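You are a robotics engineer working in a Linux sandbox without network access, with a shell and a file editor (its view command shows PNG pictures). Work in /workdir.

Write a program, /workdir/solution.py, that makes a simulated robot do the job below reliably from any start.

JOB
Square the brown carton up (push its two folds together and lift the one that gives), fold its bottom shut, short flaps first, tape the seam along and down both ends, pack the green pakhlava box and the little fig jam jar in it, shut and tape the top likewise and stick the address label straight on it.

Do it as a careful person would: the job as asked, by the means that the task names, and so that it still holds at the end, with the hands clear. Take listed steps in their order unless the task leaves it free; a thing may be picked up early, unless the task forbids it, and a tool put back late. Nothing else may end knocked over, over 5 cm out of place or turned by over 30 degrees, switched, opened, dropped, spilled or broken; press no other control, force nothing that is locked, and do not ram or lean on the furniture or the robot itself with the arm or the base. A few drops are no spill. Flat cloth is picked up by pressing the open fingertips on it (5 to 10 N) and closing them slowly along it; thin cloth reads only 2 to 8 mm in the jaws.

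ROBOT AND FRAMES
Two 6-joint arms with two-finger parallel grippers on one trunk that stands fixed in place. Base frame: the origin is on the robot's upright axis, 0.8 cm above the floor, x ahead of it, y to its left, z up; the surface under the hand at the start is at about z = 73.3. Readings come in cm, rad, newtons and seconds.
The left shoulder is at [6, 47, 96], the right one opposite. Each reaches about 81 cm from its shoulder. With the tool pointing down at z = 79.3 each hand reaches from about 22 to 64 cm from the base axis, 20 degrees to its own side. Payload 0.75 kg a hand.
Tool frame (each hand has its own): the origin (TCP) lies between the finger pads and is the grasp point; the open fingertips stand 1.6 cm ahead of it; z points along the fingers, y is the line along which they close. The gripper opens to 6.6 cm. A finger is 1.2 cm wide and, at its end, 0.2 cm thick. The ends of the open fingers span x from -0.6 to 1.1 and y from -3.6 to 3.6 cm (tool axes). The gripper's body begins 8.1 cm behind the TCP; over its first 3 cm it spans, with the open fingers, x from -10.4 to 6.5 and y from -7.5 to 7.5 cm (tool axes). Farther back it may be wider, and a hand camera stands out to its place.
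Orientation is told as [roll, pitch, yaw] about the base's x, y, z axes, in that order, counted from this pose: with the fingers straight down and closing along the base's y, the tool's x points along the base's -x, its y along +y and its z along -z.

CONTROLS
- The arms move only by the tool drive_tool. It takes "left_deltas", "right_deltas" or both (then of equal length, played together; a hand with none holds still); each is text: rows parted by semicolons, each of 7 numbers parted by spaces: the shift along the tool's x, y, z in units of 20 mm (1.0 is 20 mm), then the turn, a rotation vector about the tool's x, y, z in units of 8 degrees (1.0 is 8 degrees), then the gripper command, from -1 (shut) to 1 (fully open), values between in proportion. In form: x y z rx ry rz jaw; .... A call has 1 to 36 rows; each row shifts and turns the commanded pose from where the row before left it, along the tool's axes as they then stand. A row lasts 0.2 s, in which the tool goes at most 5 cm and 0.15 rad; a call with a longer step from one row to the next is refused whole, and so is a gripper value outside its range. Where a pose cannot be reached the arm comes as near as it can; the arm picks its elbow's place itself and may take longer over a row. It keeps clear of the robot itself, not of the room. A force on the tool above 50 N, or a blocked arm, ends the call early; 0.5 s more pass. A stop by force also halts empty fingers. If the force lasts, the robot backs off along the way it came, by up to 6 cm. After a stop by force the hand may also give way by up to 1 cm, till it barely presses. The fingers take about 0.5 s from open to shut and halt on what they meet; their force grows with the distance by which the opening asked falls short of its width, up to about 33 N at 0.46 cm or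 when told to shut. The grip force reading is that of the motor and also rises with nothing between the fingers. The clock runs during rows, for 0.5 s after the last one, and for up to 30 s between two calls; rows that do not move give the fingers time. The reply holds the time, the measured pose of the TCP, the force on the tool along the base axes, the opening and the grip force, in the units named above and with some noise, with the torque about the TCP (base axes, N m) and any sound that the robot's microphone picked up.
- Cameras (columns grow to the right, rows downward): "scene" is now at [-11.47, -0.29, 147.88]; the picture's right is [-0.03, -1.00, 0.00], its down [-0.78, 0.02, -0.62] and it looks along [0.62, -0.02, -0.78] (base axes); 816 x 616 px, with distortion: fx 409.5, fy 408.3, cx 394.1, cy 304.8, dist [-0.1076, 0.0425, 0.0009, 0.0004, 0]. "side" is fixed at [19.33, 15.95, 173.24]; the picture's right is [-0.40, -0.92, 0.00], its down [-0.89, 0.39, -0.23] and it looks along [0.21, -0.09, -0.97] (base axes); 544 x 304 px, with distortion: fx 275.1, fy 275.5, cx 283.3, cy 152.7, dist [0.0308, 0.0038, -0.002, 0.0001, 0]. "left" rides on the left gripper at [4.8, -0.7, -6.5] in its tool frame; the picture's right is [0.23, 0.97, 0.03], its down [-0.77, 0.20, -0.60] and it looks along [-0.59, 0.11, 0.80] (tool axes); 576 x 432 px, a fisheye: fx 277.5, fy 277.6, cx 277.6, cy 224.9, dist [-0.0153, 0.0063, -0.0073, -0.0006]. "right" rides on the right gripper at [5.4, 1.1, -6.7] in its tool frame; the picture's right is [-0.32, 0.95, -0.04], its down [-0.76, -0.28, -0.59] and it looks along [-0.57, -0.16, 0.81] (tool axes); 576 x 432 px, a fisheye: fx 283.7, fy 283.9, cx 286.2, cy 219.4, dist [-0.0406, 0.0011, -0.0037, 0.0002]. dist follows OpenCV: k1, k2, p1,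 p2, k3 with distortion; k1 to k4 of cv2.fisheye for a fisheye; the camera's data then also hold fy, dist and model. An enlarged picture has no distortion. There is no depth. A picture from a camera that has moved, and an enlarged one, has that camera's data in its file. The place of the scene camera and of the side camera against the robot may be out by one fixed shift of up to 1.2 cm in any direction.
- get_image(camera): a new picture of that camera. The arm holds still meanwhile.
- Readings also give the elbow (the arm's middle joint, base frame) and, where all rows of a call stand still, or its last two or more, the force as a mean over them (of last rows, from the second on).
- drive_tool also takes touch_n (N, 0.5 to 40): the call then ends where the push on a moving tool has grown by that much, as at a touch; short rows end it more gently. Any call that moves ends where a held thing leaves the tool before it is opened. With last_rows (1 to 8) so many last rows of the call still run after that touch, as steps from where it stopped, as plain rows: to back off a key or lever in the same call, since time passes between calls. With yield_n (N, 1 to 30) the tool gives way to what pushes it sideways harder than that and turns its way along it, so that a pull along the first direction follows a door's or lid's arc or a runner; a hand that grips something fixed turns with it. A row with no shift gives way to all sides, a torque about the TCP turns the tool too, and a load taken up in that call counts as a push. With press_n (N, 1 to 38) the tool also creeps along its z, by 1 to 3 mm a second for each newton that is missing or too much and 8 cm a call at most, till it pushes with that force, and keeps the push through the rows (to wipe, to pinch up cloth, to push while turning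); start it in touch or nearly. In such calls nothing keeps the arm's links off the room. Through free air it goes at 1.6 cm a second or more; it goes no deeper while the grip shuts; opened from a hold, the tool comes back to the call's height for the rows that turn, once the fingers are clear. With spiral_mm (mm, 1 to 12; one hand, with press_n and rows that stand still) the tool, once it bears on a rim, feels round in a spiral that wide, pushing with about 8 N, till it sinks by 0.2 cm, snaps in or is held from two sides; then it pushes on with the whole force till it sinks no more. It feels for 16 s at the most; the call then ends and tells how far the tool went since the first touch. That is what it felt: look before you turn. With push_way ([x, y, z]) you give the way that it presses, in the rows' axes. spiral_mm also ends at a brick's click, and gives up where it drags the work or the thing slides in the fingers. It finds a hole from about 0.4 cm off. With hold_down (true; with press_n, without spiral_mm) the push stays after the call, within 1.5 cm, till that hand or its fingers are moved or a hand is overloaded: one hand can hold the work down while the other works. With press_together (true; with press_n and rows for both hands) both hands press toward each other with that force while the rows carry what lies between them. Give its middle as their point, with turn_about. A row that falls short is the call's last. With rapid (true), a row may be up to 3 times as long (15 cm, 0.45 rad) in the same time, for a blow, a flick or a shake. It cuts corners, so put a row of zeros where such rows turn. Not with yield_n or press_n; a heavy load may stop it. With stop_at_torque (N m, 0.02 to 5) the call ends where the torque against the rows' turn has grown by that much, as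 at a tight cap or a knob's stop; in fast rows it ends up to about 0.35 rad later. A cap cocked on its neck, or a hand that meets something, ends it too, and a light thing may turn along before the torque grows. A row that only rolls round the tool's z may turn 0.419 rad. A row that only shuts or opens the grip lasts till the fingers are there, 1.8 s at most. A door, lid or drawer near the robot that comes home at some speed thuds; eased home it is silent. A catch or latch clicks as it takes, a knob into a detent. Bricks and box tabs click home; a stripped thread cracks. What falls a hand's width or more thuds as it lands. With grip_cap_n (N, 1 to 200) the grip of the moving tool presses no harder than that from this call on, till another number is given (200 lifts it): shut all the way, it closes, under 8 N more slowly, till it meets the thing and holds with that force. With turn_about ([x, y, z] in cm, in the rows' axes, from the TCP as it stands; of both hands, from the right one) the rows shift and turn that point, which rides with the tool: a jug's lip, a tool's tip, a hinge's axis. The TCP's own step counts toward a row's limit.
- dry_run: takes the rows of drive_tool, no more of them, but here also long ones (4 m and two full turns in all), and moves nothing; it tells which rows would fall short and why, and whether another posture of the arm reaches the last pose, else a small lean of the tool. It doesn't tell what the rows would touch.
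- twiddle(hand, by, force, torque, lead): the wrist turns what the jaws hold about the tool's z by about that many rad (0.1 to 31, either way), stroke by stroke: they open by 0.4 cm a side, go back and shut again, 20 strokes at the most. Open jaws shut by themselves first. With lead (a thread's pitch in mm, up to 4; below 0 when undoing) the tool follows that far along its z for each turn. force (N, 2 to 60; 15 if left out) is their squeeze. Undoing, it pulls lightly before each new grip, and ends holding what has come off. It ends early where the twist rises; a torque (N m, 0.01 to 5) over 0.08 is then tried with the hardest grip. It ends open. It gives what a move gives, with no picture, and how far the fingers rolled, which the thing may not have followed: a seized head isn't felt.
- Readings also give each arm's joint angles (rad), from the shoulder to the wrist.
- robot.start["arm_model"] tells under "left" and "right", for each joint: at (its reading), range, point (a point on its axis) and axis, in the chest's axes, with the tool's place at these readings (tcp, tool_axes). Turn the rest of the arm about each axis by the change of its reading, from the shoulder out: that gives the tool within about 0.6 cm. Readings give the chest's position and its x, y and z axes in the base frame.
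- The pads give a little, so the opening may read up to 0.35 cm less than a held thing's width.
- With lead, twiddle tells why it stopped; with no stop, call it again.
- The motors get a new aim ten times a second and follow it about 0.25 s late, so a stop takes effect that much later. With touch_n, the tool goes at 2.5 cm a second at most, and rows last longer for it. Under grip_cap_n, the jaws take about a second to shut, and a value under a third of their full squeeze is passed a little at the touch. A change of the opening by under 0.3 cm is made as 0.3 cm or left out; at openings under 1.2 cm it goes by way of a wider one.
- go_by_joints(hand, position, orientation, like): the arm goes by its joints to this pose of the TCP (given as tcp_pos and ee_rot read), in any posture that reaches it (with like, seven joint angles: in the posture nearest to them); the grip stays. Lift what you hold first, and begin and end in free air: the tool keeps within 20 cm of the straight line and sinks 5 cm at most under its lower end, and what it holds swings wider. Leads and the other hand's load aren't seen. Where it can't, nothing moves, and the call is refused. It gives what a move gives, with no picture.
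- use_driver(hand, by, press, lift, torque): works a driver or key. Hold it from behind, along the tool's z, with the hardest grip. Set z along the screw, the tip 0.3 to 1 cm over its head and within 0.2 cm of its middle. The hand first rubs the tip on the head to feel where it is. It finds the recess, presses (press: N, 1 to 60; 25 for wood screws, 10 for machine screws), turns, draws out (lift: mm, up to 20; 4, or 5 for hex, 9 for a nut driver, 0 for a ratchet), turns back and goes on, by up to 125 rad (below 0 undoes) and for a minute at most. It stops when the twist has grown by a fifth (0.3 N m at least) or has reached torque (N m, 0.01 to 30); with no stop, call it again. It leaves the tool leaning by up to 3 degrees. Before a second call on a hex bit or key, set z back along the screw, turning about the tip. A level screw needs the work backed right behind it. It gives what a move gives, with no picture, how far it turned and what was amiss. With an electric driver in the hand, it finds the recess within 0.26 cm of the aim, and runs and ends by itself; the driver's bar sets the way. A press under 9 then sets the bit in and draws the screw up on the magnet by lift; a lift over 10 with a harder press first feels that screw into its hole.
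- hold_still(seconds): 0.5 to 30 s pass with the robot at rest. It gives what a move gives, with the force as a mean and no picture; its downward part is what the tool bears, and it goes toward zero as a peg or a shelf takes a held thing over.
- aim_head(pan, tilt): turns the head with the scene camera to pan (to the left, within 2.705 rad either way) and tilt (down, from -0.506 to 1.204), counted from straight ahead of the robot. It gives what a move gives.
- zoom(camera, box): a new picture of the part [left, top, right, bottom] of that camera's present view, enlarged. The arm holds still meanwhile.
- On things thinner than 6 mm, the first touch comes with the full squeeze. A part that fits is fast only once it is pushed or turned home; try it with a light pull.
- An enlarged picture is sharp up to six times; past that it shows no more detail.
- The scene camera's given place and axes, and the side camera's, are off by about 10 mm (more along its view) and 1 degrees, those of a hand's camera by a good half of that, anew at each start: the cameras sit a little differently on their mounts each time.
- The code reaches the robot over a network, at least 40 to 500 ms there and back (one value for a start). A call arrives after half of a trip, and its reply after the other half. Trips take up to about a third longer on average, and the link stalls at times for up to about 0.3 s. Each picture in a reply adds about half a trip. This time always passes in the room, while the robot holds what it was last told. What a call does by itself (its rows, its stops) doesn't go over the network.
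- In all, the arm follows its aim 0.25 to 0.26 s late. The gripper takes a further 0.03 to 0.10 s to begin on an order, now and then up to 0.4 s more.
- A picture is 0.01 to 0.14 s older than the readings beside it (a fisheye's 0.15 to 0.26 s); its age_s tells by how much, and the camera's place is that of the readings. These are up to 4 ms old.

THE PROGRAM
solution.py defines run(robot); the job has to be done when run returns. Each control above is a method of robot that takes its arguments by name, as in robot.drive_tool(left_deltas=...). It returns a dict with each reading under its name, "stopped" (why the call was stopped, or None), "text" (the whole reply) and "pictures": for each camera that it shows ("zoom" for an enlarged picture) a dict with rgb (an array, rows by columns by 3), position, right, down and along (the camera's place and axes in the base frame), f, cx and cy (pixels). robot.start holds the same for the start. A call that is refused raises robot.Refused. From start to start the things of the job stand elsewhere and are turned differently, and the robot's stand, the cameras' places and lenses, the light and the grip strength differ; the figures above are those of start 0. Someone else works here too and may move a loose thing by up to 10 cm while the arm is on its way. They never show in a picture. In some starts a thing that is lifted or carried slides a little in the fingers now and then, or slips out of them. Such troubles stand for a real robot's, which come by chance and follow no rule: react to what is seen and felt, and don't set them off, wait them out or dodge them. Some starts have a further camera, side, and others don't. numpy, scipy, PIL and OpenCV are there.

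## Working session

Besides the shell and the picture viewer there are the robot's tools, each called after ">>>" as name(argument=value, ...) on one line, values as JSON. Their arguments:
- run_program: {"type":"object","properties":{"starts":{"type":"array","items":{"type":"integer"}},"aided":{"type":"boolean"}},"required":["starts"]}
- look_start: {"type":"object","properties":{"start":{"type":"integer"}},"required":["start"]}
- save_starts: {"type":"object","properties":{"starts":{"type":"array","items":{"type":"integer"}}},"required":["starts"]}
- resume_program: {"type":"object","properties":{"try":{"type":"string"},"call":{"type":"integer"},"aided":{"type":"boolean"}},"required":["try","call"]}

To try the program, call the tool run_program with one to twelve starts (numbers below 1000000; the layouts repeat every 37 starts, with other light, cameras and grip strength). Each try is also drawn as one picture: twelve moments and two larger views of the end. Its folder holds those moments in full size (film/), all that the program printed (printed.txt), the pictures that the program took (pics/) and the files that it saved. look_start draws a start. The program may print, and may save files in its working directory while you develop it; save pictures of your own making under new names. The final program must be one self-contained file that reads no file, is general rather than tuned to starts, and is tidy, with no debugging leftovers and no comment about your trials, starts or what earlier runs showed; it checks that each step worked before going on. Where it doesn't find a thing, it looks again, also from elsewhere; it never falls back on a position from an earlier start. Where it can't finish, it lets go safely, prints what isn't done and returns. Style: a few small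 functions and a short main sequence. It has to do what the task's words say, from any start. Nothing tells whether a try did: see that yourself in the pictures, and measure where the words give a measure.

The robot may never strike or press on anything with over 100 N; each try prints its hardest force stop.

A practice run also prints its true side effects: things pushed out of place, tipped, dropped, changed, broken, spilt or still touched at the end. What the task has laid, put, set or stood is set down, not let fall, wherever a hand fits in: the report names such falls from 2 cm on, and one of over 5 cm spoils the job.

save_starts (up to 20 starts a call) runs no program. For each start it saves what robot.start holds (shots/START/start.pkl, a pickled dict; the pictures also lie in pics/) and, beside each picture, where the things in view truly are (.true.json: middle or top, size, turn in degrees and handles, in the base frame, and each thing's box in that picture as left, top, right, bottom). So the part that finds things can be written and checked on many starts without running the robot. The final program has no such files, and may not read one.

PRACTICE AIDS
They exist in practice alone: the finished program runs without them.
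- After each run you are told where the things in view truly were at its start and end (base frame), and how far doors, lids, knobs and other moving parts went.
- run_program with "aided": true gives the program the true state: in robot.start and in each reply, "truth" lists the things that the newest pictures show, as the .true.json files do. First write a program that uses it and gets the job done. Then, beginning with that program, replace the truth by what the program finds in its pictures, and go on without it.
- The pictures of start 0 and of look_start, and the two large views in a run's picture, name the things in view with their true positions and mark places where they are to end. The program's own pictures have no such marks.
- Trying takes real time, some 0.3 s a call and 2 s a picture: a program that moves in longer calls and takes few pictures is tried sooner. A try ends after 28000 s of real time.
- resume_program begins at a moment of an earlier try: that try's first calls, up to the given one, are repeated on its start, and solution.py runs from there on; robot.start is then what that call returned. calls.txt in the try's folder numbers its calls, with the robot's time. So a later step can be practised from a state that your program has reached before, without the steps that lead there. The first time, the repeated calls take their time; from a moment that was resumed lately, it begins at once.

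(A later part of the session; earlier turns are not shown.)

```bash
cd /workdir && cat src/c_things.py src/d_vision.py src/z_dev.py build.py
```

```text
# ------------------------------------------------------------------ the things of the job

BOX, JAR, GUN, LABEL, CARTON = "green pakhlava box", "little fig jam jar", "red tape gun", "address label", "brown carton"
LONG, SHORT, WALL, FLAP, CARD = 22, 15, 10.1, 7.7, 0.4  # the carton's inner sizes
END, SIDE, FOLD = LONG / 2 + CARD, SHORT / 2 + CARD, (LONG + SHORT) / 2
BOTTOM_NEAR, BOTTOM_UP, TOP_NEAR, TOP_UP = range(1, 5)  # the carton's stances, a quarter turn apart
MIDDLE_HEIGHT = {BOTTOM_NEAR: SIDE, BOTTOM_UP: WALL / 2 + FLAP + 0.1, TOP_NEAR: SIDE, TOP_UP: WALL / 2 + 0.2}
BOTTOM, TOP = range(2)
SHORT_FLAPS, LONG_FLAPS = slice(0, 2), slice(2, 4)  # of an end's left, right, far and near flap
ROLLER = shift(14.15, -5.05, 2.9)  # in the frame of the gun as it lies, x from its handle forward
GUN_PARTS = [Block(shift(-8.9, -1.75), (13, 2.4, 4.7)), Block(shift(4.3, 0.75), (11, 7.5, 5.8)),
             Block(shift(4.3, 0.75), (7.5, 11, 5.8)), Block(shift(12, -3.5), (7, 6, 5.8))]
GUN_BALLS = np.array([(-13.5, -1.75, 2.9, 2.2), (-9.5, -1.75, 2.9, 2.2), (13.5, -4.3, 2.9, 2.9)]
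                     + [(4.3 + 3 * cos(angle), 0.75 + 3 * sin(angle), 2.9, 2.9) for angle in range(0, 360, 60)])
FEEDER = Block(shift(0, 2.6, -7.5), (12, 11.8, 7.5))  # in the frame of the label


def carton_parts(stance, angle, flaps):
    """The corners of the carton's body and of each flap, from the table under its middle; angle is that between its walls."""
    lean, depth = SHORT / 2 * cos(angle), SHORT / 2 * sin(angle)
    middle = shift(z=depth + CARD if stance % 2 else MIDDLE_HEIGHT[stance]) @ spin(X, -90 * stance)
    walls = middle @ spot([-LONG / 2, LONG / 2, -lean, lean], [0, 0, depth, -depth], 0, [270 - angle, 90 - angle, 90, -90])
    sheets = np.array([corners((CARD, width, 1)) + (CARD / 2, 0, 0) for width in (SHORT, SHORT, LONG, LONG)])
    parts = [np.vstack(carried(walls, (sheets - (0, 0, 0.5)) * (1, 1, WALL)))]
    for end, angles in ((-1, flaps[BOTTOM, [0, 1, 3, 2]]), (1, flaps[TOP])):
        hinges = walls @ shift(z=end * (WALL / 2 - np.array([CARD, CARD, 0, 0]))) @ spin(Y, -end * angles)
        parts += list(carried(hinges, sheets * (1, 0.96, end * FLAP)))
    return parts


def corners(size):
    return np.column_stack(grid((-0.5, 0.5), (-0.5, 0.5), (0, 1))) * size


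class Job:
    """The robot and all that is known of the work."""

    def __init__(self, robot):
        self.robot, self.arms = robot, Arms(robot)
        self.table = 74  # to within a cm or two, until it is measured
        self.lens = robot.start["pictures"]["scene"]
        self.eye, self.mount = camera_frame(self.lens), np.eye(4)  # the scene camera, and its place against the stated one
        self.things, self.limits = {}, []
        self.carton, self.stance, self.angle, self.flaps = None, BOTTOM_NEAR, 2, np.zeros((2, 4))
        self.work_spot = self.pack_spot = self.gun_home = None
        self.failures = 0  # of the present step

    @property
    def rim(self):
        """The carton's frame at the upper edge of its walls."""
        return self.carton @ shift(z=MIDDLE_HEIGHT[self.stance] + WALL / 2)

    @property
    def upper_flaps(self):
        return self.flaps[TOP if self.stance == TOP_UP else BOTTOM]

    def blocks(self, *names):
        found = []
        for name in names:
            if name == CARTON and self.carton is not None:
                extent = abs(np.vstack(carton_parts(self.stance, self.angle, self.flaps))).max(0)
                found.append(Block(self.carton, extent * (2, 2, 1)))
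            elif name in self.things:
                thing = self.things[name]
                parts = {GUN: GUN_PARTS, LABEL: [FEEDER, Block(shift(), thing.size)]}.get(name, [Block(shift(), thing.size)])
                found += [Block(thing.frame @ part.frame, part.size) for part in parts]
        return found

    def travel(self, ways):
        room = [Block(shift(), (300, 300, self.table)), PLATFORM, *BODY, *self.limits]
        self.arms.travel(ways, room + self.blocks(CARTON, *self.things))


# ------------------------------------------------------------------ seeing

Picture = namedtuple("Picture", "rgb frame focus centre")
FINGER = np.array([(side * x, y, -depth) for depth, x, thickness in ((0, 0.5, 0.1), (0.3, 0.6, 0.11), (5.7, 2.4, 1.9))
                   for side in (-1, 1) for y in (0, thickness)])
SHOWN_POSES = [(20, 11, 106, 120, 5, 20), (18, 7, 112, 95, 45, 10), (25, 5, 107, 40, 0, 70), (31, 8, 93, 20, 0, 25),
               (41, 14, 89, 90, 30, 15), (39, 7, 89, 100, 50, 45), (32, 6, 89, 105, 55, 20), (27, 11, 91, 145, 65, 25)]


def camera_frame(picture):
    return np.vstack([np.transpose([picture[key] for key in ("right", "down", "along", "position")]), [0, 0, 0, 1]])


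def project(picture, points):
    view = (np.asarray(points) - place(picture.frame)) @ picture.frame[:3, :3]
    return view[..., :2] / view[..., 2:] * picture.focus + picture.centre


def look(job, point, half):
    """An enlarged picture from the scene camera, about 2 * half wide at the point."""
    lens, (x, y, depth) = job.lens, carried(inv(job.eye), [point])[0]
    middle = np.array([x, y]) / depth * lens["f"] * (1 + lens["dist"][0] * (x * x + y * y) / depth ** 2)
    reach = half * lens["f"] / depth * np.array([1, 0.75])
    middle = np.clip(middle + (lens["cx"], lens["cy"]), reach, lens["rgb"].shape[1::-1] - reach - 1)
    picture = job.robot.zoom(camera="scene", box=[int(edge) for edge in (*middle - reach, *middle + reach)])["pictures"]["zoom"]
    job.eye = camera_frame(picture) @ job.mount
    return Picture(blur(np.float32(picture["rgb"]), 1), job.eye, picture["f"], (picture["cx"], picture["cy"]))


def blur(image, sigma):
    return cv2.GaussianBlur(image, (0, 0), sigma)


def silhouette(picture, parts):
    """Where the picture would show these convex parts."""
    canvas = np.zeros(picture.rgb.shape[:2], np.float32)
    for part in parts:
        cv2.fillConvexPoly(canvas, cv2.convexHull(np.int32(project(picture, part) * 16)), 1, shift=4)
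    return canvas


def match(image, shape, pixel, offset, size, sigma, reach):
    """How far the shape's outline around the pixel is shifted in the image, and its contrast there."""
    edges = cv2.getRectSubPix(blur(shape, sigma) - blur(shape, 2 * sigma), (size, size), pixel.tolist())
    edges *= np.outer(np.hanning(size), np.hanning(size)) ** 0.5
    edges /= np.where(edges > 0, edges[edges > 0].sum(), -edges[edges < 0].sum())
    contrast = cv2.matchTemplate(cv2.getRectSubPix(image, (size + 2 * reach,) * 2, (pixel + offset).tolist()), edges, cv2.TM_CCORR)
    return offset + np.subtract(cv2.minMaxLoc(contrast)[3], reach), contrast.max()


def see_fingertips(picture, arm):
    """Each open fingertip that shows clearly: its place in the hand and its pixel."""
    dark = -np.log(np.clip(picture.rgb.max(2), 60, 130))
    fingers = silhouette(picture, [carried(arm.at, (FINGER + (0, arm.opening / 2, 0)) * (1, side, 1)) for side in (-1, 1)])
    rough, _ = match(dark, fingers, project(picture, place(arm.at)), 0, 341, 4, 170)
    for tip in np.array([(0, side * (arm.opening / 2 + 0.05), 0) for side in (-1, 1)]):
        pixel = project(picture, place(arm.at @ shift(*tip)))
        offset, contrast = match(dark, fingers, pixel, rough, 51, 1, 22)
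        if contrast > 0.25:
            yield tip, pixel + offset


def calibrate(job):
    """Finds from pictures of the fingertips how the camera truly sits and what the joints' readings are out by."""
    def unpack(errors):
        camera, *zeros = np.split(errors * np.array([1.5] * 6 + [1, 0.15, 0.15, 2.5, 2.5, 2.5] * 2), 3)
        return moved(np.eye(4), camera), dict(zip(HANDS, zeros))

    def misses(errors):
        mount, zeros = unpack(errors)
        pixels = np.ravel([project(picture._replace(frame=picture.frame @ mount), place(links(hand, joints + zeros[hand])[2] @ shift(*tip))) - pixel
                           for picture, hand, joints, tip, pixel in sightings])
        return np.concatenate([pixels / (16 + pixels ** 2) ** 0.25, errors])

    sightings = []
    for x, y, z, bearing, dip, roll in SHOWN_POSES:
        job.travel(pair(shift(0, -10), lambda k: aim(x, k * y, z, -k * bearing, dip, k * roll), WIDE_OPEN))
        for hand, arm in job.arms.items():
            picture = look(job, place(arm.at), 14)
            sightings += [(picture, hand, arm.measured, *seen) for seen in see_fingertips(picture, arm)]
    fit = least_squares(misses, np.zeros(18))
    if (abs(fit.fun[:-18]) < 2).sum() < 32:
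        raise Trouble("the fingertips were not seen well enough")
    job.mount, zeros = unpack(fit.x)
    log("CAL", len(sightings), F(np.percentile(abs(fit.fun[:-18]), [50, 90, 100])), "cam", F(difference(job.eye @ job.mount, job.eye), 2), *[F(z, 2) for z in zeros.values()])
    for hand, arm in job.arms.items():
        arm.zeros = zeros[hand]




# ======================= DEV HOOK =======================
import pickle, traceback, time
np.set_printoptions(precision=1, suppress=True, linewidth=200)
_LOG = open('log.txt', 'w'); _REC = open('rec.pkl', 'wb'); _N = [CALL0, 0.0, '']
def log(*a): print(*a, file=_LOG, flush=True)
def F(v, n=1): return ','.join('%.*f' % (n, x) for x in v)
def FF(T): return F(place(T)) + '/%.0f' % yaw_of(T)
class Spy:
    def __init__(s, r): s.r = r; s.start = r.start; s.Refused = r.Refused; s.truth = {}
    def __getattr__(s, name):
        def f(**k):
            r = getattr(s.r, name)(**k); _N[0] += 1; _N[1] = r.get('clock', _N[1]); s.last = r
            if r.get('pictures') and name in ('zoom', 'get_image'): s.truth = {t['name']: t for t in r.get('truth', [])}; s.pic = r['pictures'].get('zoom' if name == 'zoom' else k['camera'])
            return r
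        return f
_call = Arms.call
def call(self, control, **k):
    try: _call(self, control, **k)
    finally:
        r = self.robot.last
        who = [f for f in traceback.extract_stack() if f.name not in ('call', 'spy', 'play', 'glide', 'move', 'run', '<lambda>', 'wait', 'attempt')][-1]
        hs = [h for h in HANDS if h + '_deltas' in k or k.get('hand') == h]
        extra = [l for l in r['text'].split('\n') if not l.startswith(('clock', 'left_', 'right_', 'left joints', 'right joints', 'chest', 'head', 'stops so'))]
        log('  .', _N[0], '%s:%d' % (who.name, who.lineno), *['%s e=%s r%.0f F=%s w%.1f' % (h[0], F(place(self[h].at - self[h].pose)), norm(difference(self[h].at, self[h].pose)[3:]), F(r[h + '_ft_force'], 0), self[h].opening) for h in hs], *([] if FAKE else extra))
        if _N[2] in OPT.get('trace', '').split(','):
            look(JOB, place(JOB.carton) + (0, 0, MIDDLE_HEIGHT[JOB.stance] + 4), 26); record(JOB, 'trace')
            if CARTON in JOB.robot.truth: log('     ', _N[0], FF(inv(JOB.carton) @ true_carton(JOB)), true_text(JOB))
Arms.call = call
def true_carton(job):
    T = job.robot.truth; c = T.get(CARTON)
    if not c: return None
    st = job.stance; yaw = wrap(c['yaw'] + 70, 180) - 70
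    th = [t['now'] for n, t in T.items() if n.endswith(('left wall', 'right wall'))] + [180 - t['now'] for n, t in T.items() if n.endswith('back wall')] + [88]
    return spot(*c['centre'][:2], job.table, yaw) @ shift(7.5 * cos(th[0]), {2: 7.7, 4: -7.7}.get(st, 0))
def true_text(job):
    T = job.robot.truth; c = T.get(CARTON, {})
    dz = c.get('centre', [0, 0, 0])[2] - job.table - [.2, .2, 12.7, 15.6, 5.3][job.stance]; dt = c.get('tilt', 0) - [0, 0, 90, 180, 90][job.stance]
    return ('dz%.1f tilt %s ' % (dz, dt) if abs(dz) > .25 or abs(dt) > 1 else '') + ' '.join(sorted(''.join(w[0] for w in n.split()[2:4])[::-1] + '=%d' % t['now'] for n, t in T.items() if abs(t.get('now', 0)) > 2.5 and 'back wall' not in n))
def record(job, kind, **extra):
    if FAKE: return
    cv2.imwrite('v%03d.jpg' % _N[0], np.ascontiguousarray(job.robot.pic['rgb'][..., ::-1]), [cv2.IMWRITE_JPEG_QUALITY, 98, cv2.IMWRITE_JPEG_SAMPLING_FACTOR, cv2.IMWRITE_JPEG_SAMPLING_FACTOR_444])
    pickle.dump(dict(n=_N[0], kind=kind, step=_N[2], pic={k: v for k, v in job.robot.pic.items() if k != 'rgb'}, truth=job.robot.truth, state=snapshot(job), **extra), _REC); _REC.flush()
def plain(v):
    if isinstance(v, Block): return ('B', v.frame, v.size)
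    if isinstance(v, Load): return ('L', [plain(x) for x in v])
    if isinstance(v, dict): return {k: plain(x) for k, x in v.items() if k != 'rgb'}
    if isinstance(v, list): return [plain(x) for x in v]
    return v
def rich(v):
    if isinstance(v, tuple) and len(v) == 2 and isinstance(v[0], str): return Load(*rich(v[1]))
    if isinstance(v, tuple) and len(v) == 3 and isinstance(v[0], str): return Block(*v[1:])
    if isinstance(v, dict): return {k: rich(x) for k, x in v.items()}
    if isinstance(v, list): return [rich(x) for x in v]
    return v
def snapshot(job): return plain(dict(job={k: v for k, v in vars(job).items() if k not in ('robot', 'arms')}, arms={h: vars(a) for h, a in job.arms.items()}))
def find(job, name):
    if name == CARTON:
        look(job, place(job.carton) + (0, 0, job.blocks(CARTON)[0].size[Z] / 2), 32); record(job, name)
        if FAKE and job.angle > 9: return job.carton
        before, job.carton = job.carton, true_carton(job)
        log(' ', _N[0], 'CARTON', FF(job.carton), 'd', FF(inv(before) @ job.carton), true_text(job))
        if job.angle > 9 and any(t['now'] < 55 for n, t in job.robot.truth.items() if n.endswith('t wall') and 'now' in t): raise RuntimeError('collapsed')
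        return job.carton
    look(job, place(job.things[name].frame), 26 if name == GUN else 19); record(job, name)
    if not (FAKE and job.gun_home and name == GUN):
        t = job.robot.truth.get(name)
        if not t: look(job, place(job.things[name].frame), 6); t = job.robot.truth.get(name)
        if not t: log('  NO TRUTH', name); return job.things[name].frame
        job.things[name] = Block(spot(*t['centre'][:2], t['centre'][2] if name == LABEL else job.table, t['yaw']), np.array(t['size']))
        log(' ', _N[0], name, FF(job.things[name].frame), t['tilt'])
    return job.things[name].frame
def check_grip(job, hand):
    arm = job.arms[hand]; name, grip = arm.load.name, arm.load.grip; G0 = arm.at @ inv(grip)
    look(job, place(G0), 22 if name == GUN else 14); record(job, 'held ' + name, grip=grip)
    t = job.robot.truth.get(name)
    if FAKE or not t: return grip
    if name == LABEL:
        log('  label in hand', FF(G0), t['centre'], t['yaw'], t['tilt']); return grip
    def G(r): T = moved(G0, np.r_[0, 0, 0, r]); T[:3, 3] = t['centre']; return T @ shift(z=-2.9)
    T = G(least_squares(lambda r: np.r_[(carried(G(r), [(-9.35, -1.78, 2.9)])[0] - t['handles'][0]) / .05, (np.degrees(np.arccos(G(r)[2, 2])) - t['tilt']) / .3, r * .002], np.zeros(3)).x)
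    log('  gun: roller off', F(place(inv(job.rim) @ T @ ROLLER) - place(inv(job.rim) @ G0 @ ROLLER)), 'grip', F(place(inv(T) @ arm.at)))
    arm.load = arm.load._replace(grip=inv(T) @ arm.at)
    return inv(T) @ arm.at
_see = see_fingertips
def see_fingertips(picture, arm):
    if FAKE: return [(t, project(picture, place(arm.at @ shift(*t)))) for t in np.array([(0, 3, 0), (0, -3, 0)])]
    seen = list(_see(picture, arm)); record(JOB, 'tip', hand=arm.hand, seen=seen); return seen
def survey(job):
    job.arms.call('aim_head', pan=-0.1, tilt=0.9); park(job)
    look(job, (45, -10, 74), 72); record(job, 'wide')
    job.limits = [Block(shift(), (300, 300, 84)), Block(shift(90), (62, 300, 115))]
    calibrate(job); park(job)
    look(job, (45, -10, 74), 72); record(job, 'wide'); T = job.robot.truth
    job.table = T[CARTON]['foot_top_z'][0]; job.carton = flat = true_carton(job)
    job.limits = [Block(shift(*place(flat)) @ shift(23, 12) @ spin(Y, 35) @ shift(15), (30, 56, 34))]
    for name in (BOX, JAR, LABEL, GUN):
        job.things[name] = Block(shift(*T[name]['centre']) if name in T else shift(6, -34) @ flat, None); find(job, name)
def run(robot):
    global JOB
    spy = Spy(robot)
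    if RESUME: spy.start = {**spy.hold_still(seconds=0.5), 'pictures': {'scene': pickle.loads(RESUME)['job']['lens']}}
    JOB = job = Job(spy); names = [n for n, _ in STEPS]; first = 0
    if RESUME:
        s = rich(pickle.loads(RESUME)); vars(job).update(s['job']); first = names.index(FROM)
        job.lens['rgb'] = np.zeros((616, 816, 3), np.uint8)
        for h in HANDS: vars(job.arms[h]).update(s['arms'][h]); job.arms[h].read(spy.start)
    try:
        for name, step in STEPS[first:]:
            _N[2] = name; log('STEP', name, _N[0], 't=%.0f' % _N[1]); pickle.dump((_N[0], snapshot(job)), open('at_%s.pkl' % name, 'wb'))
            if name == UNTIL: break
            attempt(job, step)
            if name == 'spots': log('  work', FF(job.work_spot), 'pack', FF(job.pack_spot))
        log('DONE', _N[0], 't=%.0f' % _N[1])
    except Exception as e:
        log('FAILED', _N[2], repr(e), [(f.name, f.lineno) for f in traceback.extract_tb(e.__traceback__)[1:]])
    if not FAKE:
        look(job, place(job.carton) + (0, 0, 8), 30); record(job, 'end'); log('  END', true_text(job), [(n[:12], t['centre'], t['yaw'], t['tilt']) for n, t in job.robot.truth.items() if n in (BOX, JAR, LABEL)])
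_roomiest = roomiest
def roomiest(*rooms):
    i = _roomiest(*rooms); log('  rooms', traceback.extract_stack()[-2].name, i, F(np.array(rooms)[:, i])); return i
"""build.py [final] | [fake] [until=STEP] [from=RUN:STEP]"""
import sys,glob,pickle
a=dict((x.split('=')+[''])[:2] for x in sys.argv[1:])
src=''.join(open(f).read() for f in sorted(glob.glob('/workdir/src/[a-y]_*.py')))
if 'final' not in a:
    res,frm,n=None,None,0
    if 'from' in a:
        run,frm=a['from'].split(':'); d=glob.glob(f'/workdir/runs/{run}*')[0]; n,s=pickle.load(open(f'{d}/at_{frm}.pkl','rb')); res=pickle.dumps(s); print('resume',d.split('/')[-1],'call',n)
    src+=f"\nFAKE={'fake' in a}; UNTIL={a.get('until')!r}; FROM={frm!r}; CALL0={n}; OPT={a!r}\nRESUME={res!r}\n"+open('/workdir/src/z_dev.py').read()+(open('/workdir/'+a['x']).read() if 'x' in a else '')
open('/tmp/fake_solution.py' if 'fake' in a else '/workdir/solution.py','w').write(src)
```

```bash
cd /workdir && cat src/e_steps.py
```

```text
# ------------------------------------------------------------------ where the hands go, in the things' own frames
# k is 1 for the left hand or the far side and -1 for the right hand or the near side.

SIDES = {LEFT: 1, RIGHT: -1}
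DOWN = np.array([0, 0, -1])
AJAR = 3.5
GUN_GRIP = aim(-2.9, -1.75, 1, 0, 69, 180)
LABEL_SEAT = spot(0, 2.8, CARD, -90)


def inward(k, x, y, z, dip):
    return aim(x, y, z, 90 - 90 * k, dip)


def padded_tip(k, x, y, z, dip):
    """The lower fingertip of an open hand, which meets the work with its pad and so does not slip."""
    return aim(x, y, z, 90 - 90 * k, dip, -90 * k) @ shift(y=-k * AJAR / 2)


def above(poses, height):
    """The poses, led by one that much over the first."""
    poses = np.reshape(poses, (-1, 4, 4))
    return np.concatenate([shift(z=height) @ poses[:1], poses])


def pair(frame, poses_of, jaw=None):
    return {hand: Way(frame @ poses_of(k), jaw) for hand, k in SIDES.items()}


def at_fold(k, x, z, dip=None):
    """The left hand meets its fold with the upper corner of its fingertips, the right one with a pad."""
    dip = 66 + 4 * k if dip is None else dip
    return aim(x, 0, z, 0, dip) @ shift(0.5) if k > 0 else padded_tip(k, x, 0, z, dip)


def at_end_wall(k, yaw, turned, gap=0):
    """Shut fingertips on an end wall; only a nearly level hand touches it with its pads."""
    return aim(-k * (END + gap), 0, 0, 90 - 90 * k - np.clip(yaw + 77, -17, 17), 11, k * (45 - turned))


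def at_short_flap(k, angle):
    return padded_tip(k, k * (6 * sin(angle) - END), -1.5 * k, 6 * cos(angle) - 0.2, 52)


def at_long_flap(k, angle):
    return inward(k, -5.5 - k / 2, k * (SIDE + 0.2 - 5.8 * sin(angle)), 0.6 + 5.8 * cos(angle), 50)


def inside_long_flap(k, angle):
    return inward(k, -4.5, k * (SHORT / 2 - 0.2 - 5.8 * sin(angle)), 5.8 * cos(angle), 54)


def pinching_long_flap(k, angle, back=0):
    return shift(0, k * SHORT / 2) @ spin(X, k * np.asarray(angle)) @ aim(-7.8, k * CARD / 2, 4.8, 0, 22) @ shift(z=-np.asarray(back))


def on_short_flaps(y):
    """The way of the open right hand down to where it has a finger on each short flap."""
    return shift([-0.5, -5.8, -5.8], y, [11.5, 4.8, -1]) @ spin(X, 11) @ aim(0, 0, 0, 180, 67, 90) @ shift(y=-3.6)


ON_SEAM, BESIDE_SEAM = aim(-8, 0, 0.6, 0, 48), aim(-7, 6.2, 0.7, -50, 40)
# The roller's way: x, z, the gun's forward lean and the downward push. It is aimed into the walls, for the wrist gives.
TAPE_UP = [(17, 2, -10, 0), (15, -5.5, -35, 0), (9.7, -5.5, -35, 0), (9.7, -0.8, -35, 0)]
TAPE_ON = [(9.7, 0.8, -30, 0), (8, 1, -12, 6), (1, 1, 0, 6)]
TAPE_ALONG = [(-12, 1, 12, 6), (-14.5, 1, 28, 3), (-14.5, -1, 38, 0), (-11.3, -1, 39, 0)]
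TAPE_DOWN = [(-11.3, -5, 35, 0)]
TAPE_CUT = [(-11.3, -5, 14, 0), (-11.1, -5, 6, 0), (-11, -5, -2, 0), (-22, -2, -10, 0), (-26, 0, -24, 0)]


def gun_at(stations):
    x, z, lean = np.transpose(stations)[:3]
    return shift(x, 0, z) @ spin(X, 90) @ spin(Z, lean - 60) @ inv(ROLLER)


def item_grip(name, size):
    return aim(0.3, 0, size[Z] - 1.7, 0, 87) if name == BOX else aim(0.5, 0, size[Z] - 2.1, 0, 63)


def item_seat(name, size):
    return shift((1 if name == JAR else -1) * ((LONG - size[X]) / 2 - 1.2), 0, 2 * CARD)


# ------------------------------------------------------------------ choosing among places


def room(hand, frames, poses, blocks=(), jaw=0):
    """For each frame, the least reach or clearance that the hand has to spare at the poses in it."""
    poses = frames[:, None] @ poses
    reach = postures(hand, poses)[1].max(0)
    return (np.minimum(reach, clearance(balls_at(poses, hand_balls(jaw)), blocks)) if blocks else reach).min(1)


def roomiest(*rooms):
    return np.exp(-np.array(rooms)).sum(0).argmin()


def tumbling(hand, frames):
    """For each of the carton's frames, the hand's lowest poses in turning it over."""
    return frames[:, None] @ shift(z=SIDE - 0.5) @ at_end_wall(SIDES[hand], yaw_of(frames)[:, None], *grid((0, 90), (0, 2.5)))


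def tumbling_room(hand, frames, blocks):
    return room(hand, shift()[None], tumbling(hand, frames), [PLATFORM, *blocks])


def best_drift(job):
    """How far the carton should slide to the right as it opens, for both hands to get at it afterward."""
    drifts, blocks = np.arange(0, 13), job.blocks(*job.things)
    tubes = job.carton @ shift(drifts - SHORT / 2)
    return drifts[roomiest(*(tumbling_room(hand, tubes, blocks) for hand in HANDS), 7 - drifts / 4,
                           room(LEFT, tubes, at_fold(1, -END, 1, np.array([70, 47])), blocks))]


def choose_spots(job):
    """Finds where the carton can stand so that both hands manage every step, and where to pack it."""
    x, y, yaw, nearer = grid(np.arange(34, 47, 1.5), np.arange(-24, -3, 2), np.arange(-68, -49, 3), np.arange(0, 15, 2))
    spots, items = spot(x, y, job.table, yaw), job.blocks(BOX, JAR, LABEL)
    packs, rooms = spots @ shift(-nearer), [x - place(job.carton)[X] + 8]
    for stance in (BOTTOM_UP, TOP_UP):
        rims = spots @ shift(z=MIDDLE_HEIGHT[stance] + WALL / 2)
        rooms += [room(LEFT, rims, [BESIDE_SEAM, shift(z=4) @ at_long_flap(1, 10), at_short_flap(1, 110)]),
                  room(RIGHT, rims, gun_at(TAPE_ALONG[2:] + TAPE_DOWN) @ GUN_GRIP, [PLATFORM])]
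    outline = np.array([(a * END, b * SIDE, 3, 0) for a, b in zip(*grid((-1, -0.5, 0.5, 1), (-1, -0.5, 0, 0.5, 1)))])
    rooms += [tumbling_room(LEFT, spots, items), tumbling_room(RIGHT, spots, []),
              tumbling_room(RIGHT, spots, job.blocks(GUN)) + 3, clearance(balls_at(spots, outline), job.blocks(GUN)),
              clearance(balls_at(packs, outline), [PLATFORM, *items]), 7 - nearer / 3,
              room(LEFT, packs, [item_seat(name, job.things[name].size) @ item_grip(name, job.things[name].size) for name in (BOX, JAR)])]
    best = roomiest(*rooms)
    job.work_spot, job.pack_spot = spots[best], packs[best]


# ------------------------------------------------------------------ the steps


def park(job, *hands):
    job.travel({hand: Way(aim(42, 34 * SIDES[hand] - 4, job.table + 32, -20 * SIDES[hand], 45)) for hand in hands or HANDS})


def rise(job, height, *hands, back=0):
    job.arms.glide({hand: Way(shift(z=height) @ job.arms[hand].at @ shift(z=-back)) for hand in hands or HANDS}, speed=10)


def close_in(job, name, ways_for):
    """Takes the hands to the start of their ways at a thing, following it if it has been moved meanwhile."""
    frame = find(job, name)
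    for _ in range(4):
        ways = ways_for(frame)
        job.travel(ways)
        before, frame = frame, find(job, name)
        change = difference(frame, before)
        if norm(change[:3]) < 1.2 and norm(change[3:]) < 6:
            return {hand: way._replace(poses=frame @ inv(before) @ way.poses) for hand, way in ways.items()}
    raise Trouble(f"the {name} does not stay in its place")


def square_up(job):
    """Pushes the flat carton's folds together and lifts the one that gives, past upright so that it stays square."""
    def contact(hand):
        return place(inv(flat) @ arms[hand].at @ (shift(-0.5) if hand == LEFT else shift(y=-arms[hand].opening / 2)))

    def ways_at(angles, forces):
        foot = floor[LEFT][X] + np.interp(angles, [62, 66], [0, drift])
        diagonal = np.column_stack([LONG + SHORT * cos(angles), np.zeros(len(angles)), SHORT * sin(angles)])
        push = diagonal @ flat[:3, :3].T * (forces / norm(diagonal, axis=1))[:, None]
        left = at_fold(1, foot, floor[LEFT][Z] + np.interp(angles, [60, 62, 90], [0, 0.6, 0.8]), np.interp(angles, [66, 90], [70, 47]))
        right = at_fold(-1, foot + diagonal[:, X], floor[RIGHT][Z] + CARD + hover + diagonal[:, Z], np.interp(angles, [25, 60, 90, 135], [62, 50, 50, 62]))
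        return {LEFT: Way(flat @ left, np.interp(angles, [60, 64], [0, 3]), push * (0.9, 0.9, 0) + np.outer(np.less(angles, 60), 5 * DOWN)),
                RIGHT: Way(flat @ shift(z=trim) @ right, AJAR, np.outer(np.interp(angles, [78, 88, 100, 135], [0, 10, 10, 6]), DOWN) - push)}

    def open_to(angles, forces, speed):
        arms.glide(ways_at(angles, forces), speed)
        log("   th", angles[-1], "F", forces[-1], "zl %.2f zr %.2f chord %.2f" % ((contact(LEFT) - floor[LEFT])[Z], place(arms[RIGHT].at - arms[RIGHT].pose)[Z] + trim, norm(contact(RIGHT) - contact(LEFT))), F(contact(RIGHT) - contact(LEFT)))
        return norm(contact(RIGHT) - contact(LEFT))

    arms, trim, hover = job.arms, 0, (0, 0.15, -0.15)[job.failures]
    ways = close_in(job, CARTON, lambda flat: {
        hand: Way(flat @ at_fold(k, -k * (FOLD + 1), [8, 1.2, 0.2 + 0.15 * k]), AJAR * (k < 0), np.outer([0, 0, 6], DOWN))
        for hand, k in SIDES.items()})
    arms.glide(ways, speed=4)
    flat, drift = job.carton, best_drift(job) + 1
    floor = {hand: contact(hand) for hand in HANDS}
    log("floor", *map(F, floor.values()), "drift", drift)
    arms.move(RIGHT, flat @ at_fold(-1, [FOLD + 1, floor[LEFT][X] + 2 * FOLD], floor[RIGHT][Z] + 0.8 + hover), speed=3)
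    for force in (7, 15):
        open_to([2, 2], [force - 4, force], 3)
        trim -= 0.7 * (place(arms[RIGHT].at - arms[RIGHT].pose)[Z] + trim)
    squeezed, opened = open_to([7], [15], 1.5), open_to([15, 25], [15, 15], 3)
    if not 0.35 < squeezed - opened < 1.8 or opened < 34.5:
        open_to([2], [8], 6)
        raise Trouble("the carton did not open")
    open_to([30, 37, 45, 52, 60, 62, 66, 78, 89], [12, 8, 6, 5, 4, 3, 3, 3, 3], 6)
    job.carton, job.angle = flat @ shift(contact(LEFT)[X] + END), 90
    arms.move(LEFT, job.carton @ at_fold(1, [-END - 1, -END - 8], [1, 19], 47), speed=16)
    arms.glide({RIGHT: ways_at([100, 112, 124, 135], [2, 1, 0, 0])[RIGHT]}, speed=6)
    arms.wait(15)
    arms.move(RIGHT, ways_at([124, 112, 100, 90], 0)[RIGHT].poses, speed=4)
    rise(job, 0, RIGHT, back=5)
    find(job, CARTON)


def tumble(job, quarters=1):
    """Lifts the carton by its end walls, turns it over by a quarter, or not at all, and sets it down on the work spot."""
    def clamp(frames, turned, gap, force):
        return {hand: Way(frames @ shift(0, -k * skew * sin(turned), -k * skew * cos(turned)) @ at_end_wall(k, yaw_of(frames), turned, gap),
                          0, k * force * frames[..., :3, X]) for hand, k in SIDES.items()}

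    arms = job.arms
    skew, offset = (0.6, 0) if job.stance == BOTTOM_NEAR else (0, 2.45)  # a skew grip keeps an open tube square
    before, after = (place(shift(z=MIDDLE_HEIGHT[stance]) @ spin(X, -90 * stance) @ shift(z=offset))
                     for stance in (job.stance, job.stance + quarters))
    parts = np.linspace(0, 1, 7)
    turned = 90 * quarters * parts
    close_in(job, CARTON, lambda carton: clamp(carton @ shift(*before) @ shift(z=[5, 5, 5]), turned[::3], 3, 0))
    start, goal = job.carton @ shift(*before), job.work_spot @ shift(z=after[Z] - 1)
    arms.glide(clamp(start, 0, 2, 0), speed=10)
    arms.glide(clamp(start @ shift(z=[0, 0]), 0, np.array([0.3, 0]), np.array([[0], [10]])), speed=4)
    swing = np.array([moved(start, part * difference(goal, start)) for part in parts])
    place(swing)[:, Z] = job.table + before[Z] * cos(turned) + after[Z] * sin(turned) + 2
    arms.glide(clamp(swing, turned, 0, 10), speed=5)
    arms.glide(clamp(goal, turned[-1], 0, 10), speed=4)
    arms.glide(clamp(goal @ shift(z=[0.3, 6]), turned[-1], np.array([2, 3]), 0), speed=7)
    job.carton, job.stance = job.work_spot @ shift(0, -after[Y]), job.stance + quarters
    find(job, CARTON)


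def fold_short_flaps(job):
    """Both hands push at once, so that the carton stays put, and a little off the middle, which keeps it square."""
    arms = job.arms
    close_in(job, CARTON, lambda _: pair(job.rim, lambda k: above(at_short_flap(k, np.array([-25, 50, 110])), 4), AJAR))
    rim = job.rim
    arms.glide(pair(rim, lambda k: [shift(z=1) @ at_short_flap(k, -20), at_short_flap(k, -5)]))
    arms.insist(pair(rim, lambda k: at_short_flap(k, np.array([12, 30, 50, 70, 90, 112, 112]))))
    arms.wait(6)
    arms.glide(pair(rim, lambda k: [at_short_flap(k, 85), at_short_flap(k, 50), shift(-3 * k, 0, 7) @ at_short_flap(k, 45)]))
    job.upper_flaps[SHORT_FLAPS] = 70
    find(job, CARTON)


def crease_long_flap(job, k):
    """The left hand turns a long flap in by its edge; for the first, the right hand holds the short flaps down."""
    def to_flap(_):
        ways = {LEFT: Way(job.rim @ pinching_long_flap(k, [rest, rest, 35, 75], [6, 0, 0, 0]), 5)}
        return {RIGHT: Way(job.rim @ on_short_flaps(np.interp(rest, [-15, 0], [0, 1.2])), WIDE_OPEN), **ways} if k > 0 else ways

    def let_go(angle):
        arms.move(LEFT, rim @ pinching_long_flap(k, angle, [0, 0, 0, 7]), [0, 2, 2, 2])

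    arms, index = job.arms, 2 if k > 0 else 3
    rest = job.upper_flaps[index]
    ways, rim = close_in(job, CARTON, to_flap), job.rim
    if k > 0:
        arms.glide({RIGHT: ways[RIGHT]}, speed=7)
    arms.move(LEFT, ways[LEFT].poses[:2])
    arms.grip(LEFT, 0)
    arms.move(LEFT, rim @ pinching_long_flap(k, np.linspace(rest, 35, 6)), speed=4)
    jammed = norm(difference(arms[LEFT].pose, arms[LEFT].at)[3:]) > 4
    if jammed:
        let_go(rest)
    if k > 0:
        arms.move(RIGHT, ways[RIGHT].poses[1::-1])
    if jammed:
        raise Trouble("a long flap jammed on the short ones")
    arms.move(LEFT, rim @ pinching_long_flap(k, [45, 55, 65, 75]), speed=4)
    arms.wait(4)
    arms.move(LEFT, rim @ pinching_long_flap(k, 60))
    let_go(45)
    job.upper_flaps[index], job.upper_flaps[SHORT_FLAPS] = 40, 88


def shut_long_flaps(job):
    """Presses both long flaps flat at once."""
    arms = job.arms
    close_in(job, CARTON, lambda _: pair(job.rim, lambda k: above(at_long_flap(k, np.array([15, 90])), 3), 0))
    rim = job.rim
    arms.glide(pair(rim, lambda k: at_long_flap(k, 20)))
    arms.insist(pair(rim, lambda k: at_long_flap(k, np.array([45, 60, 75, 88, 88]))))
    arms.wait(6)
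    arms.glide(pair(rim, lambda k: [at_long_flap(k, 55), inward(k, -5.5 - 2.5 * k, 3 * k, 8, 50)]), speed=7)
    job.upper_flaps[LONG_FLAPS] = 52
    arms.move(RIGHT, rim @ inward(-1, END + 3, 0, 12, 50), speed=17)
    find(job, CARTON)


def take_gun(job):
    arms = job.arms
    if not arms[RIGHT].load.name:
        ways = close_in(job, GUN, lambda gun: {RIGHT: Way(gun @ GUN_GRIP @ shift(z=[-9, 0]), 5.5)})
        job.gun_home = job.gun_home or job.things[GUN]
        arms.glide(ways, speed=7)
        if not 1.5 < arms.grip(RIGHT, 0) < 3:
            raise Trouble("the fingers missed the tape gun's handle")
        arms[RIGHT].load = Load(GUN, job.things.pop(GUN), GUN_GRIP, 0.55, GUN_BALLS)
        rise(job, 8, RIGHT)


def set_down(job, hand, frame):
    """Puts what the hand holds back on the table."""
    arms, load = job.arms, job.arms[hand].load
    poses = above(shift(z=0.2) @ frame @ (GUN_GRIP if load.name == GUN else load.grip), 10)
    job.travel({hand: Way(poses)})
    arms.move(hand, poses)
    arms[hand].load, job.things[load.name] = NO_LOAD, load.thing._replace(frame=frame)
    arms.grip(hand, min(arms[hand].opening + 2.8, WIDE_OPEN))
    rise(job, 0, hand, back=10)


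def make_room(job):
    """Lays the tape gun aside if it is in the right hand's way."""
    def spare(aside):
        return clearance(balls, [part._replace(frame=shift(y=-aside) @ gun @ part.frame) for part in GUN_PARTS]).min()

    gun = job.things.get(GUN, job.gun_home).frame
    poses = [*job.carton @ at_fold(-1, [FOLD + 1.5, FOLD - 2], 0), *tumbling(RIGHT, job.work_spot[None])[0]]
    balls = balls_at(np.array(poses), hand_balls(AJAR))
    if spare(0) < 1:
        take_gun(job)
        set_down(job, RIGHT, shift(y=-next((aside for aside in range(2, 15) if spare(aside) > 1.8), 15)) @ gun)


def lay_tape(job):
    """Up the right end wall, along the seam and down the left end wall, where the blade cuts it. Tells whether it all ran out."""
    def roll(stations, harder=0):
        arms.heard = ""
        arms.move(RIGHT, rim @ shift(harder * job.failures) @ gun_at(stations) @ grip, push=np.array(stations)[:, 3:] * DOWN, speed=4.5)
        return "rip" in arms.heard and "snap" not in arms.heard

    arms = job.arms
    close_in(job, CARTON, lambda _: {RIGHT: Way(job.rim @ gun_at(TAPE_UP + TAPE_ON + TAPE_ALONG) @ GUN_GRIP),
                                     LEFT: Way(job.rim @ above(ON_SEAM, 7), WIDE_OPEN)})
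    rim, grip = job.rim, check_grip(job, RIGHT)
    arms.move(LEFT, rim @ above(ON_SEAM, 6), push=np.outer([0, 18], DOWN), speed=6)
    ran = [roll(TAPE_UP, -0.6), roll(TAPE_ON)]
    arms.move(LEFT, rim @ [shift(-3, 0, 5) @ ON_SEAM, shift(z=4) @ BESIDE_SEAM, BESIDE_SEAM], [5, 0, 0], np.outer([0, 0, 16], DOWN))
    ran += [roll(TAPE_ALONG), roll(TAPE_DOWN, 0.4)]
    for station in TAPE_CUT:
        if "snap" not in arms.heard:
            roll([station])
    arms.move(RIGHT, rim @ gun_at([(-18, -3, 0), (-19, 6, -15), (0, 8, -10)]) @ grip, speed=12)
    rise(job, 4, LEFT, back=5)
    job.upper_flaps[:] = 90
    return all(ran)


def tape_seam(job):
    take_gun(job)
    if not lay_tape(job):
        raise Trouble("the tape did not run out all the way")
    set_down(job, RIGHT, (job.gun_home if job.stance == TOP_UP else job.arms[RIGHT].load.thing).frame)
    find(job, CARTON)


def spread_long_flaps(job):
    """Bends the long top flaps outward to make way for the hand."""
    arms = job.arms
    arms.glide(close_in(job, CARTON, lambda _: pair(job.rim, lambda k: above(inside_long_flap(k, 20), 6), 0)))
    arms.insist(pair(job.rim, lambda k: inside_long_flap(k, np.array([-10, -20, -30, -38]))))
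    arms.wait(4)
    arms.glide(pair(job.rim, lambda k: above(inside_long_flap(k, 0), 6)[::-1]))
    job.upper_flaps[LONG_FLAPS] = -17
    park(job)


def slide_to(job, goal):
    """Pushes the carton along its length with the open fingers of one hand, which also turn it as wanted."""
    distance = place(inv(job.carton) @ goal)[X]
    if abs(distance) > 1.5:
        hand, other = HANDS if distance > 0 else HANDS[::-1]
        k = SIDES[hand]
        poses = inward(k, -k * (END + np.array([3.4, 1.9, 0.4, 3.4])), 0, [14, 7, 7, 14], 46)
        park(job, other)
        close_in(job, CARTON, lambda carton: {hand: Way(carton @ poses, WIDE_OPEN)})
        end = goal @ shift(y=place(inv(goal) @ job.carton)[Y])
        job.arms.move(hand, np.array([job.carton, job.carton, end, end]) @ poses, speed=6)
        job.carton = end


def take_item(job, name):
    """One finger goes down beside the thing and feels up to it; then the hand rights itself and the other passes it."""
    def to_item(frame):
        width, grip = job.things[name].size[Y], item_grip(name, job.things[name].size)
        turn, side = grid((0, 180) if name == BOX else np.arange(0, 360, 15), (-1, 1))
        finger = shift(y=side * WIDE_OPEN / 2)[:, None]
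        gaps, tilts = np.array([1.2, 1.2, 0, 0, (WIDE_OPEN - width) / 2]), np.array([22, 22, 22, 0, 0])
        pivots = shift(0, side[:, None] * (width / 2 + gaps), place(grip)[Z] + np.array([7, 0, 0, 0, 0]))
        poses = frame @ spin(Z, turn)[:, None] @ pivots @ spin(X, -side[:, None] * tilts) @ shift(z=-place(grip)[Z]) @ inv(finger) @ grip
        others = [PLATFORM, *BODY, *job.blocks(CARTON, *set(job.things) - {name})]
        twist = abs(postures(LEFT, poses[:, -1])[0][0][:, [3, 5]]).sum(1)
        best = roomiest(*(room(LEFT, poses[:, i], shift(), others, WIDE_OPEN) for i in range(5)), 4 - twist / 40)
        return {LEFT: Way(poses[best], WIDE_OPEN)}

    arms = job.arms
    arms.glide(close_in(job, name, to_item), speed=5)
    size = job.things[name].size
    if abs(arms.grip(LEFT, 0, 8 if name == BOX else 20) - size[Y]) > 0.9:
        raise Trouble(f"the fingers missed the {name}")
    balls = np.array([(x * (size[X] - size[Y]) / 2, 0, size[Z] / 2, 3.3) for x in (-1, 0, 1)])
    arms[LEFT].load = Load(name, job.things.pop(name), item_grip(name, size), 0.15, balls)
    rise(job, 9, LEFT)


def pack(job, name):
    arms = job.arms
    if not arms[LEFT].load.name:
        take_item(job, name)
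    size = arms[LEFT].load.thing.size
    lead = np.array([1, 1, 0.8, 0, 0]) * (2 if name == BOX else -1.5)
    poses = shift(lead, 0, [21, 14, 8, 4.5, 0]) @ item_seat(name, size) @ spin(Y, [-16, -11, -5, 0, 0]) @ item_grip(name, size)
    ways = close_in(job, CARTON, lambda carton: {LEFT: Way(carton @ poses)})
    arms.glide(ways, speed=6)
    arms[LEFT].load = NO_LOAD
    arms.grip(LEFT, WIDE_OPEN)
    arms.move(LEFT, ways[LEFT].poses[::-1])
    park(job, LEFT)
    find(job, CARTON)


def stick_label(job):
    """The left hand draws the label off its feeder and lays it on; the right one presses it down and wipes it flat."""
    def to_label(label):
        grips = aim(-2.2, -4.4, 0, np.arange(30, 61, 5), 22, -90)
        best = roomiest(room(LEFT, label @ grips, shift(z=[0, -4]), [PLATFORM, *BODY, *job.blocks(CARTON)], 3),
                        room(LEFT, label @ drawn[1] @ grips, shift(), BODY),
                        room(LEFT, job.rim @ LABEL_SEAT @ grips, shift()), np.linspace(5, 3, len(grips)))
        back = shift(*-4 * grips[best, :2, Z])
        return {LEFT: Way(label @ above([back, shift()], 5) @ grips[best], 3)}

    arms, drawn = job.arms, shift(0, [-2.5, -5, -3], [0.8, 5, 14])
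    ways = close_in(job, LABEL, to_label)
    label = job.things[LABEL].frame
    grip = inv(label) @ ways[LEFT].poses[-1]
    arms.glide(ways, speed=6)
    arms.grip(LEFT, 0)
    arms.move(LEFT, label @ drawn @ grip, speed=5)
    arms[LEFT].load = Load(LABEL, job.things[LABEL], grip, 0, np.array([(0, 0, 0, 4), (0, 3, -1, 4)]))
    presser = aim([2, 2, -5], 2.8, [5, 0.6, 0.6], 130, 65)
    close_in(job, CARTON, lambda _: {LEFT: Way(job.rim @ shift(z=[10, 0]) @ LABEL_SEAT @ grip),
                                     RIGHT: Way(job.rim @ shift(13, 0, 4) @ presser[0], 3)})
    seat = job.rim @ LABEL_SEAT
    arms.move(LEFT, shift(z=3.5) @ seat @ grip)
    grip = check_grip(job, LEFT)
    arms.move(LEFT, shift(z=[3.5, 0.4]) @ seat @ grip, speed=3)
    arms.move(RIGHT, job.rim @ presser[:2], push=np.outer([0, 4], DOWN))
    arms.move(LEFT, shift(z=0.9) @ seat @ grip @ shift(z=[0, 0, 0, 0, -7]), 1.3, speed=3)
    arms[LEFT].load = NO_LOAD
    arms.move(RIGHT, job.rim @ presser[2], push=4 * DOWN, speed=5)
    rise(job, 6, back=3)


def back_off(job):
    """After a mishap: takes note of what has slipped out, and frees the hands from the work."""
    for hand, arm in job.arms.items():
        if arm.load.mass and arm.opening < 1:
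            job.things[arm.load.name], arm.load = arm.load.thing, NO_LOAD
        if not arm.load.name:
            job.arms.grip(hand, min(arm.opening + 2, WIDE_OPEN))
    for hand in HANDS:
        with suppress(Trouble):
            rise(job, 5, hand, back=5)


def attempt(job, step, *arguments):
    """Does the step, and again where it goes wrong."""
    for job.failures in range(3):
        try:
            return step(job, *arguments)
        except (Trouble, job.robot.Refused) as trouble:
            reason = trouble
            log("RETRY", trouble)
            back_off(job)
    raise Trouble(reason)


def run(robot):
    job = Job(robot)


STEPS = [("survey", lambda job: survey(job)), ("spots", choose_spots), ("room", make_room), ("square", square_up), ("t1", tumble),
         ("bshort", fold_short_flaps), ("bfar", lambda job: crease_long_flap(job, 1)), ("bnear", lambda job: crease_long_flap(job, -1)),
         ("blong", shut_long_flaps), ("btape", tape_seam), ("t2", tumble), ("t3", tumble), ("slide", lambda job: slide_to(job, job.pack_spot)),
         ("spread", spread_long_flaps), ("box", lambda job: pack(job, BOX)), ("jar", lambda job: pack(job, JAR)),
         ("back", lambda job: slide_to(job, job.work_spot)),
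         ("tshort", fold_short_flaps), ("tfar", lambda job: crease_long_flap(job, 1)), ("tnear", lambda job: crease_long_flap(job, -1)),
         ("tlong", shut_long_flaps), ("ttape", tape_seam), ("label", stick_label), ("end", park)]
```

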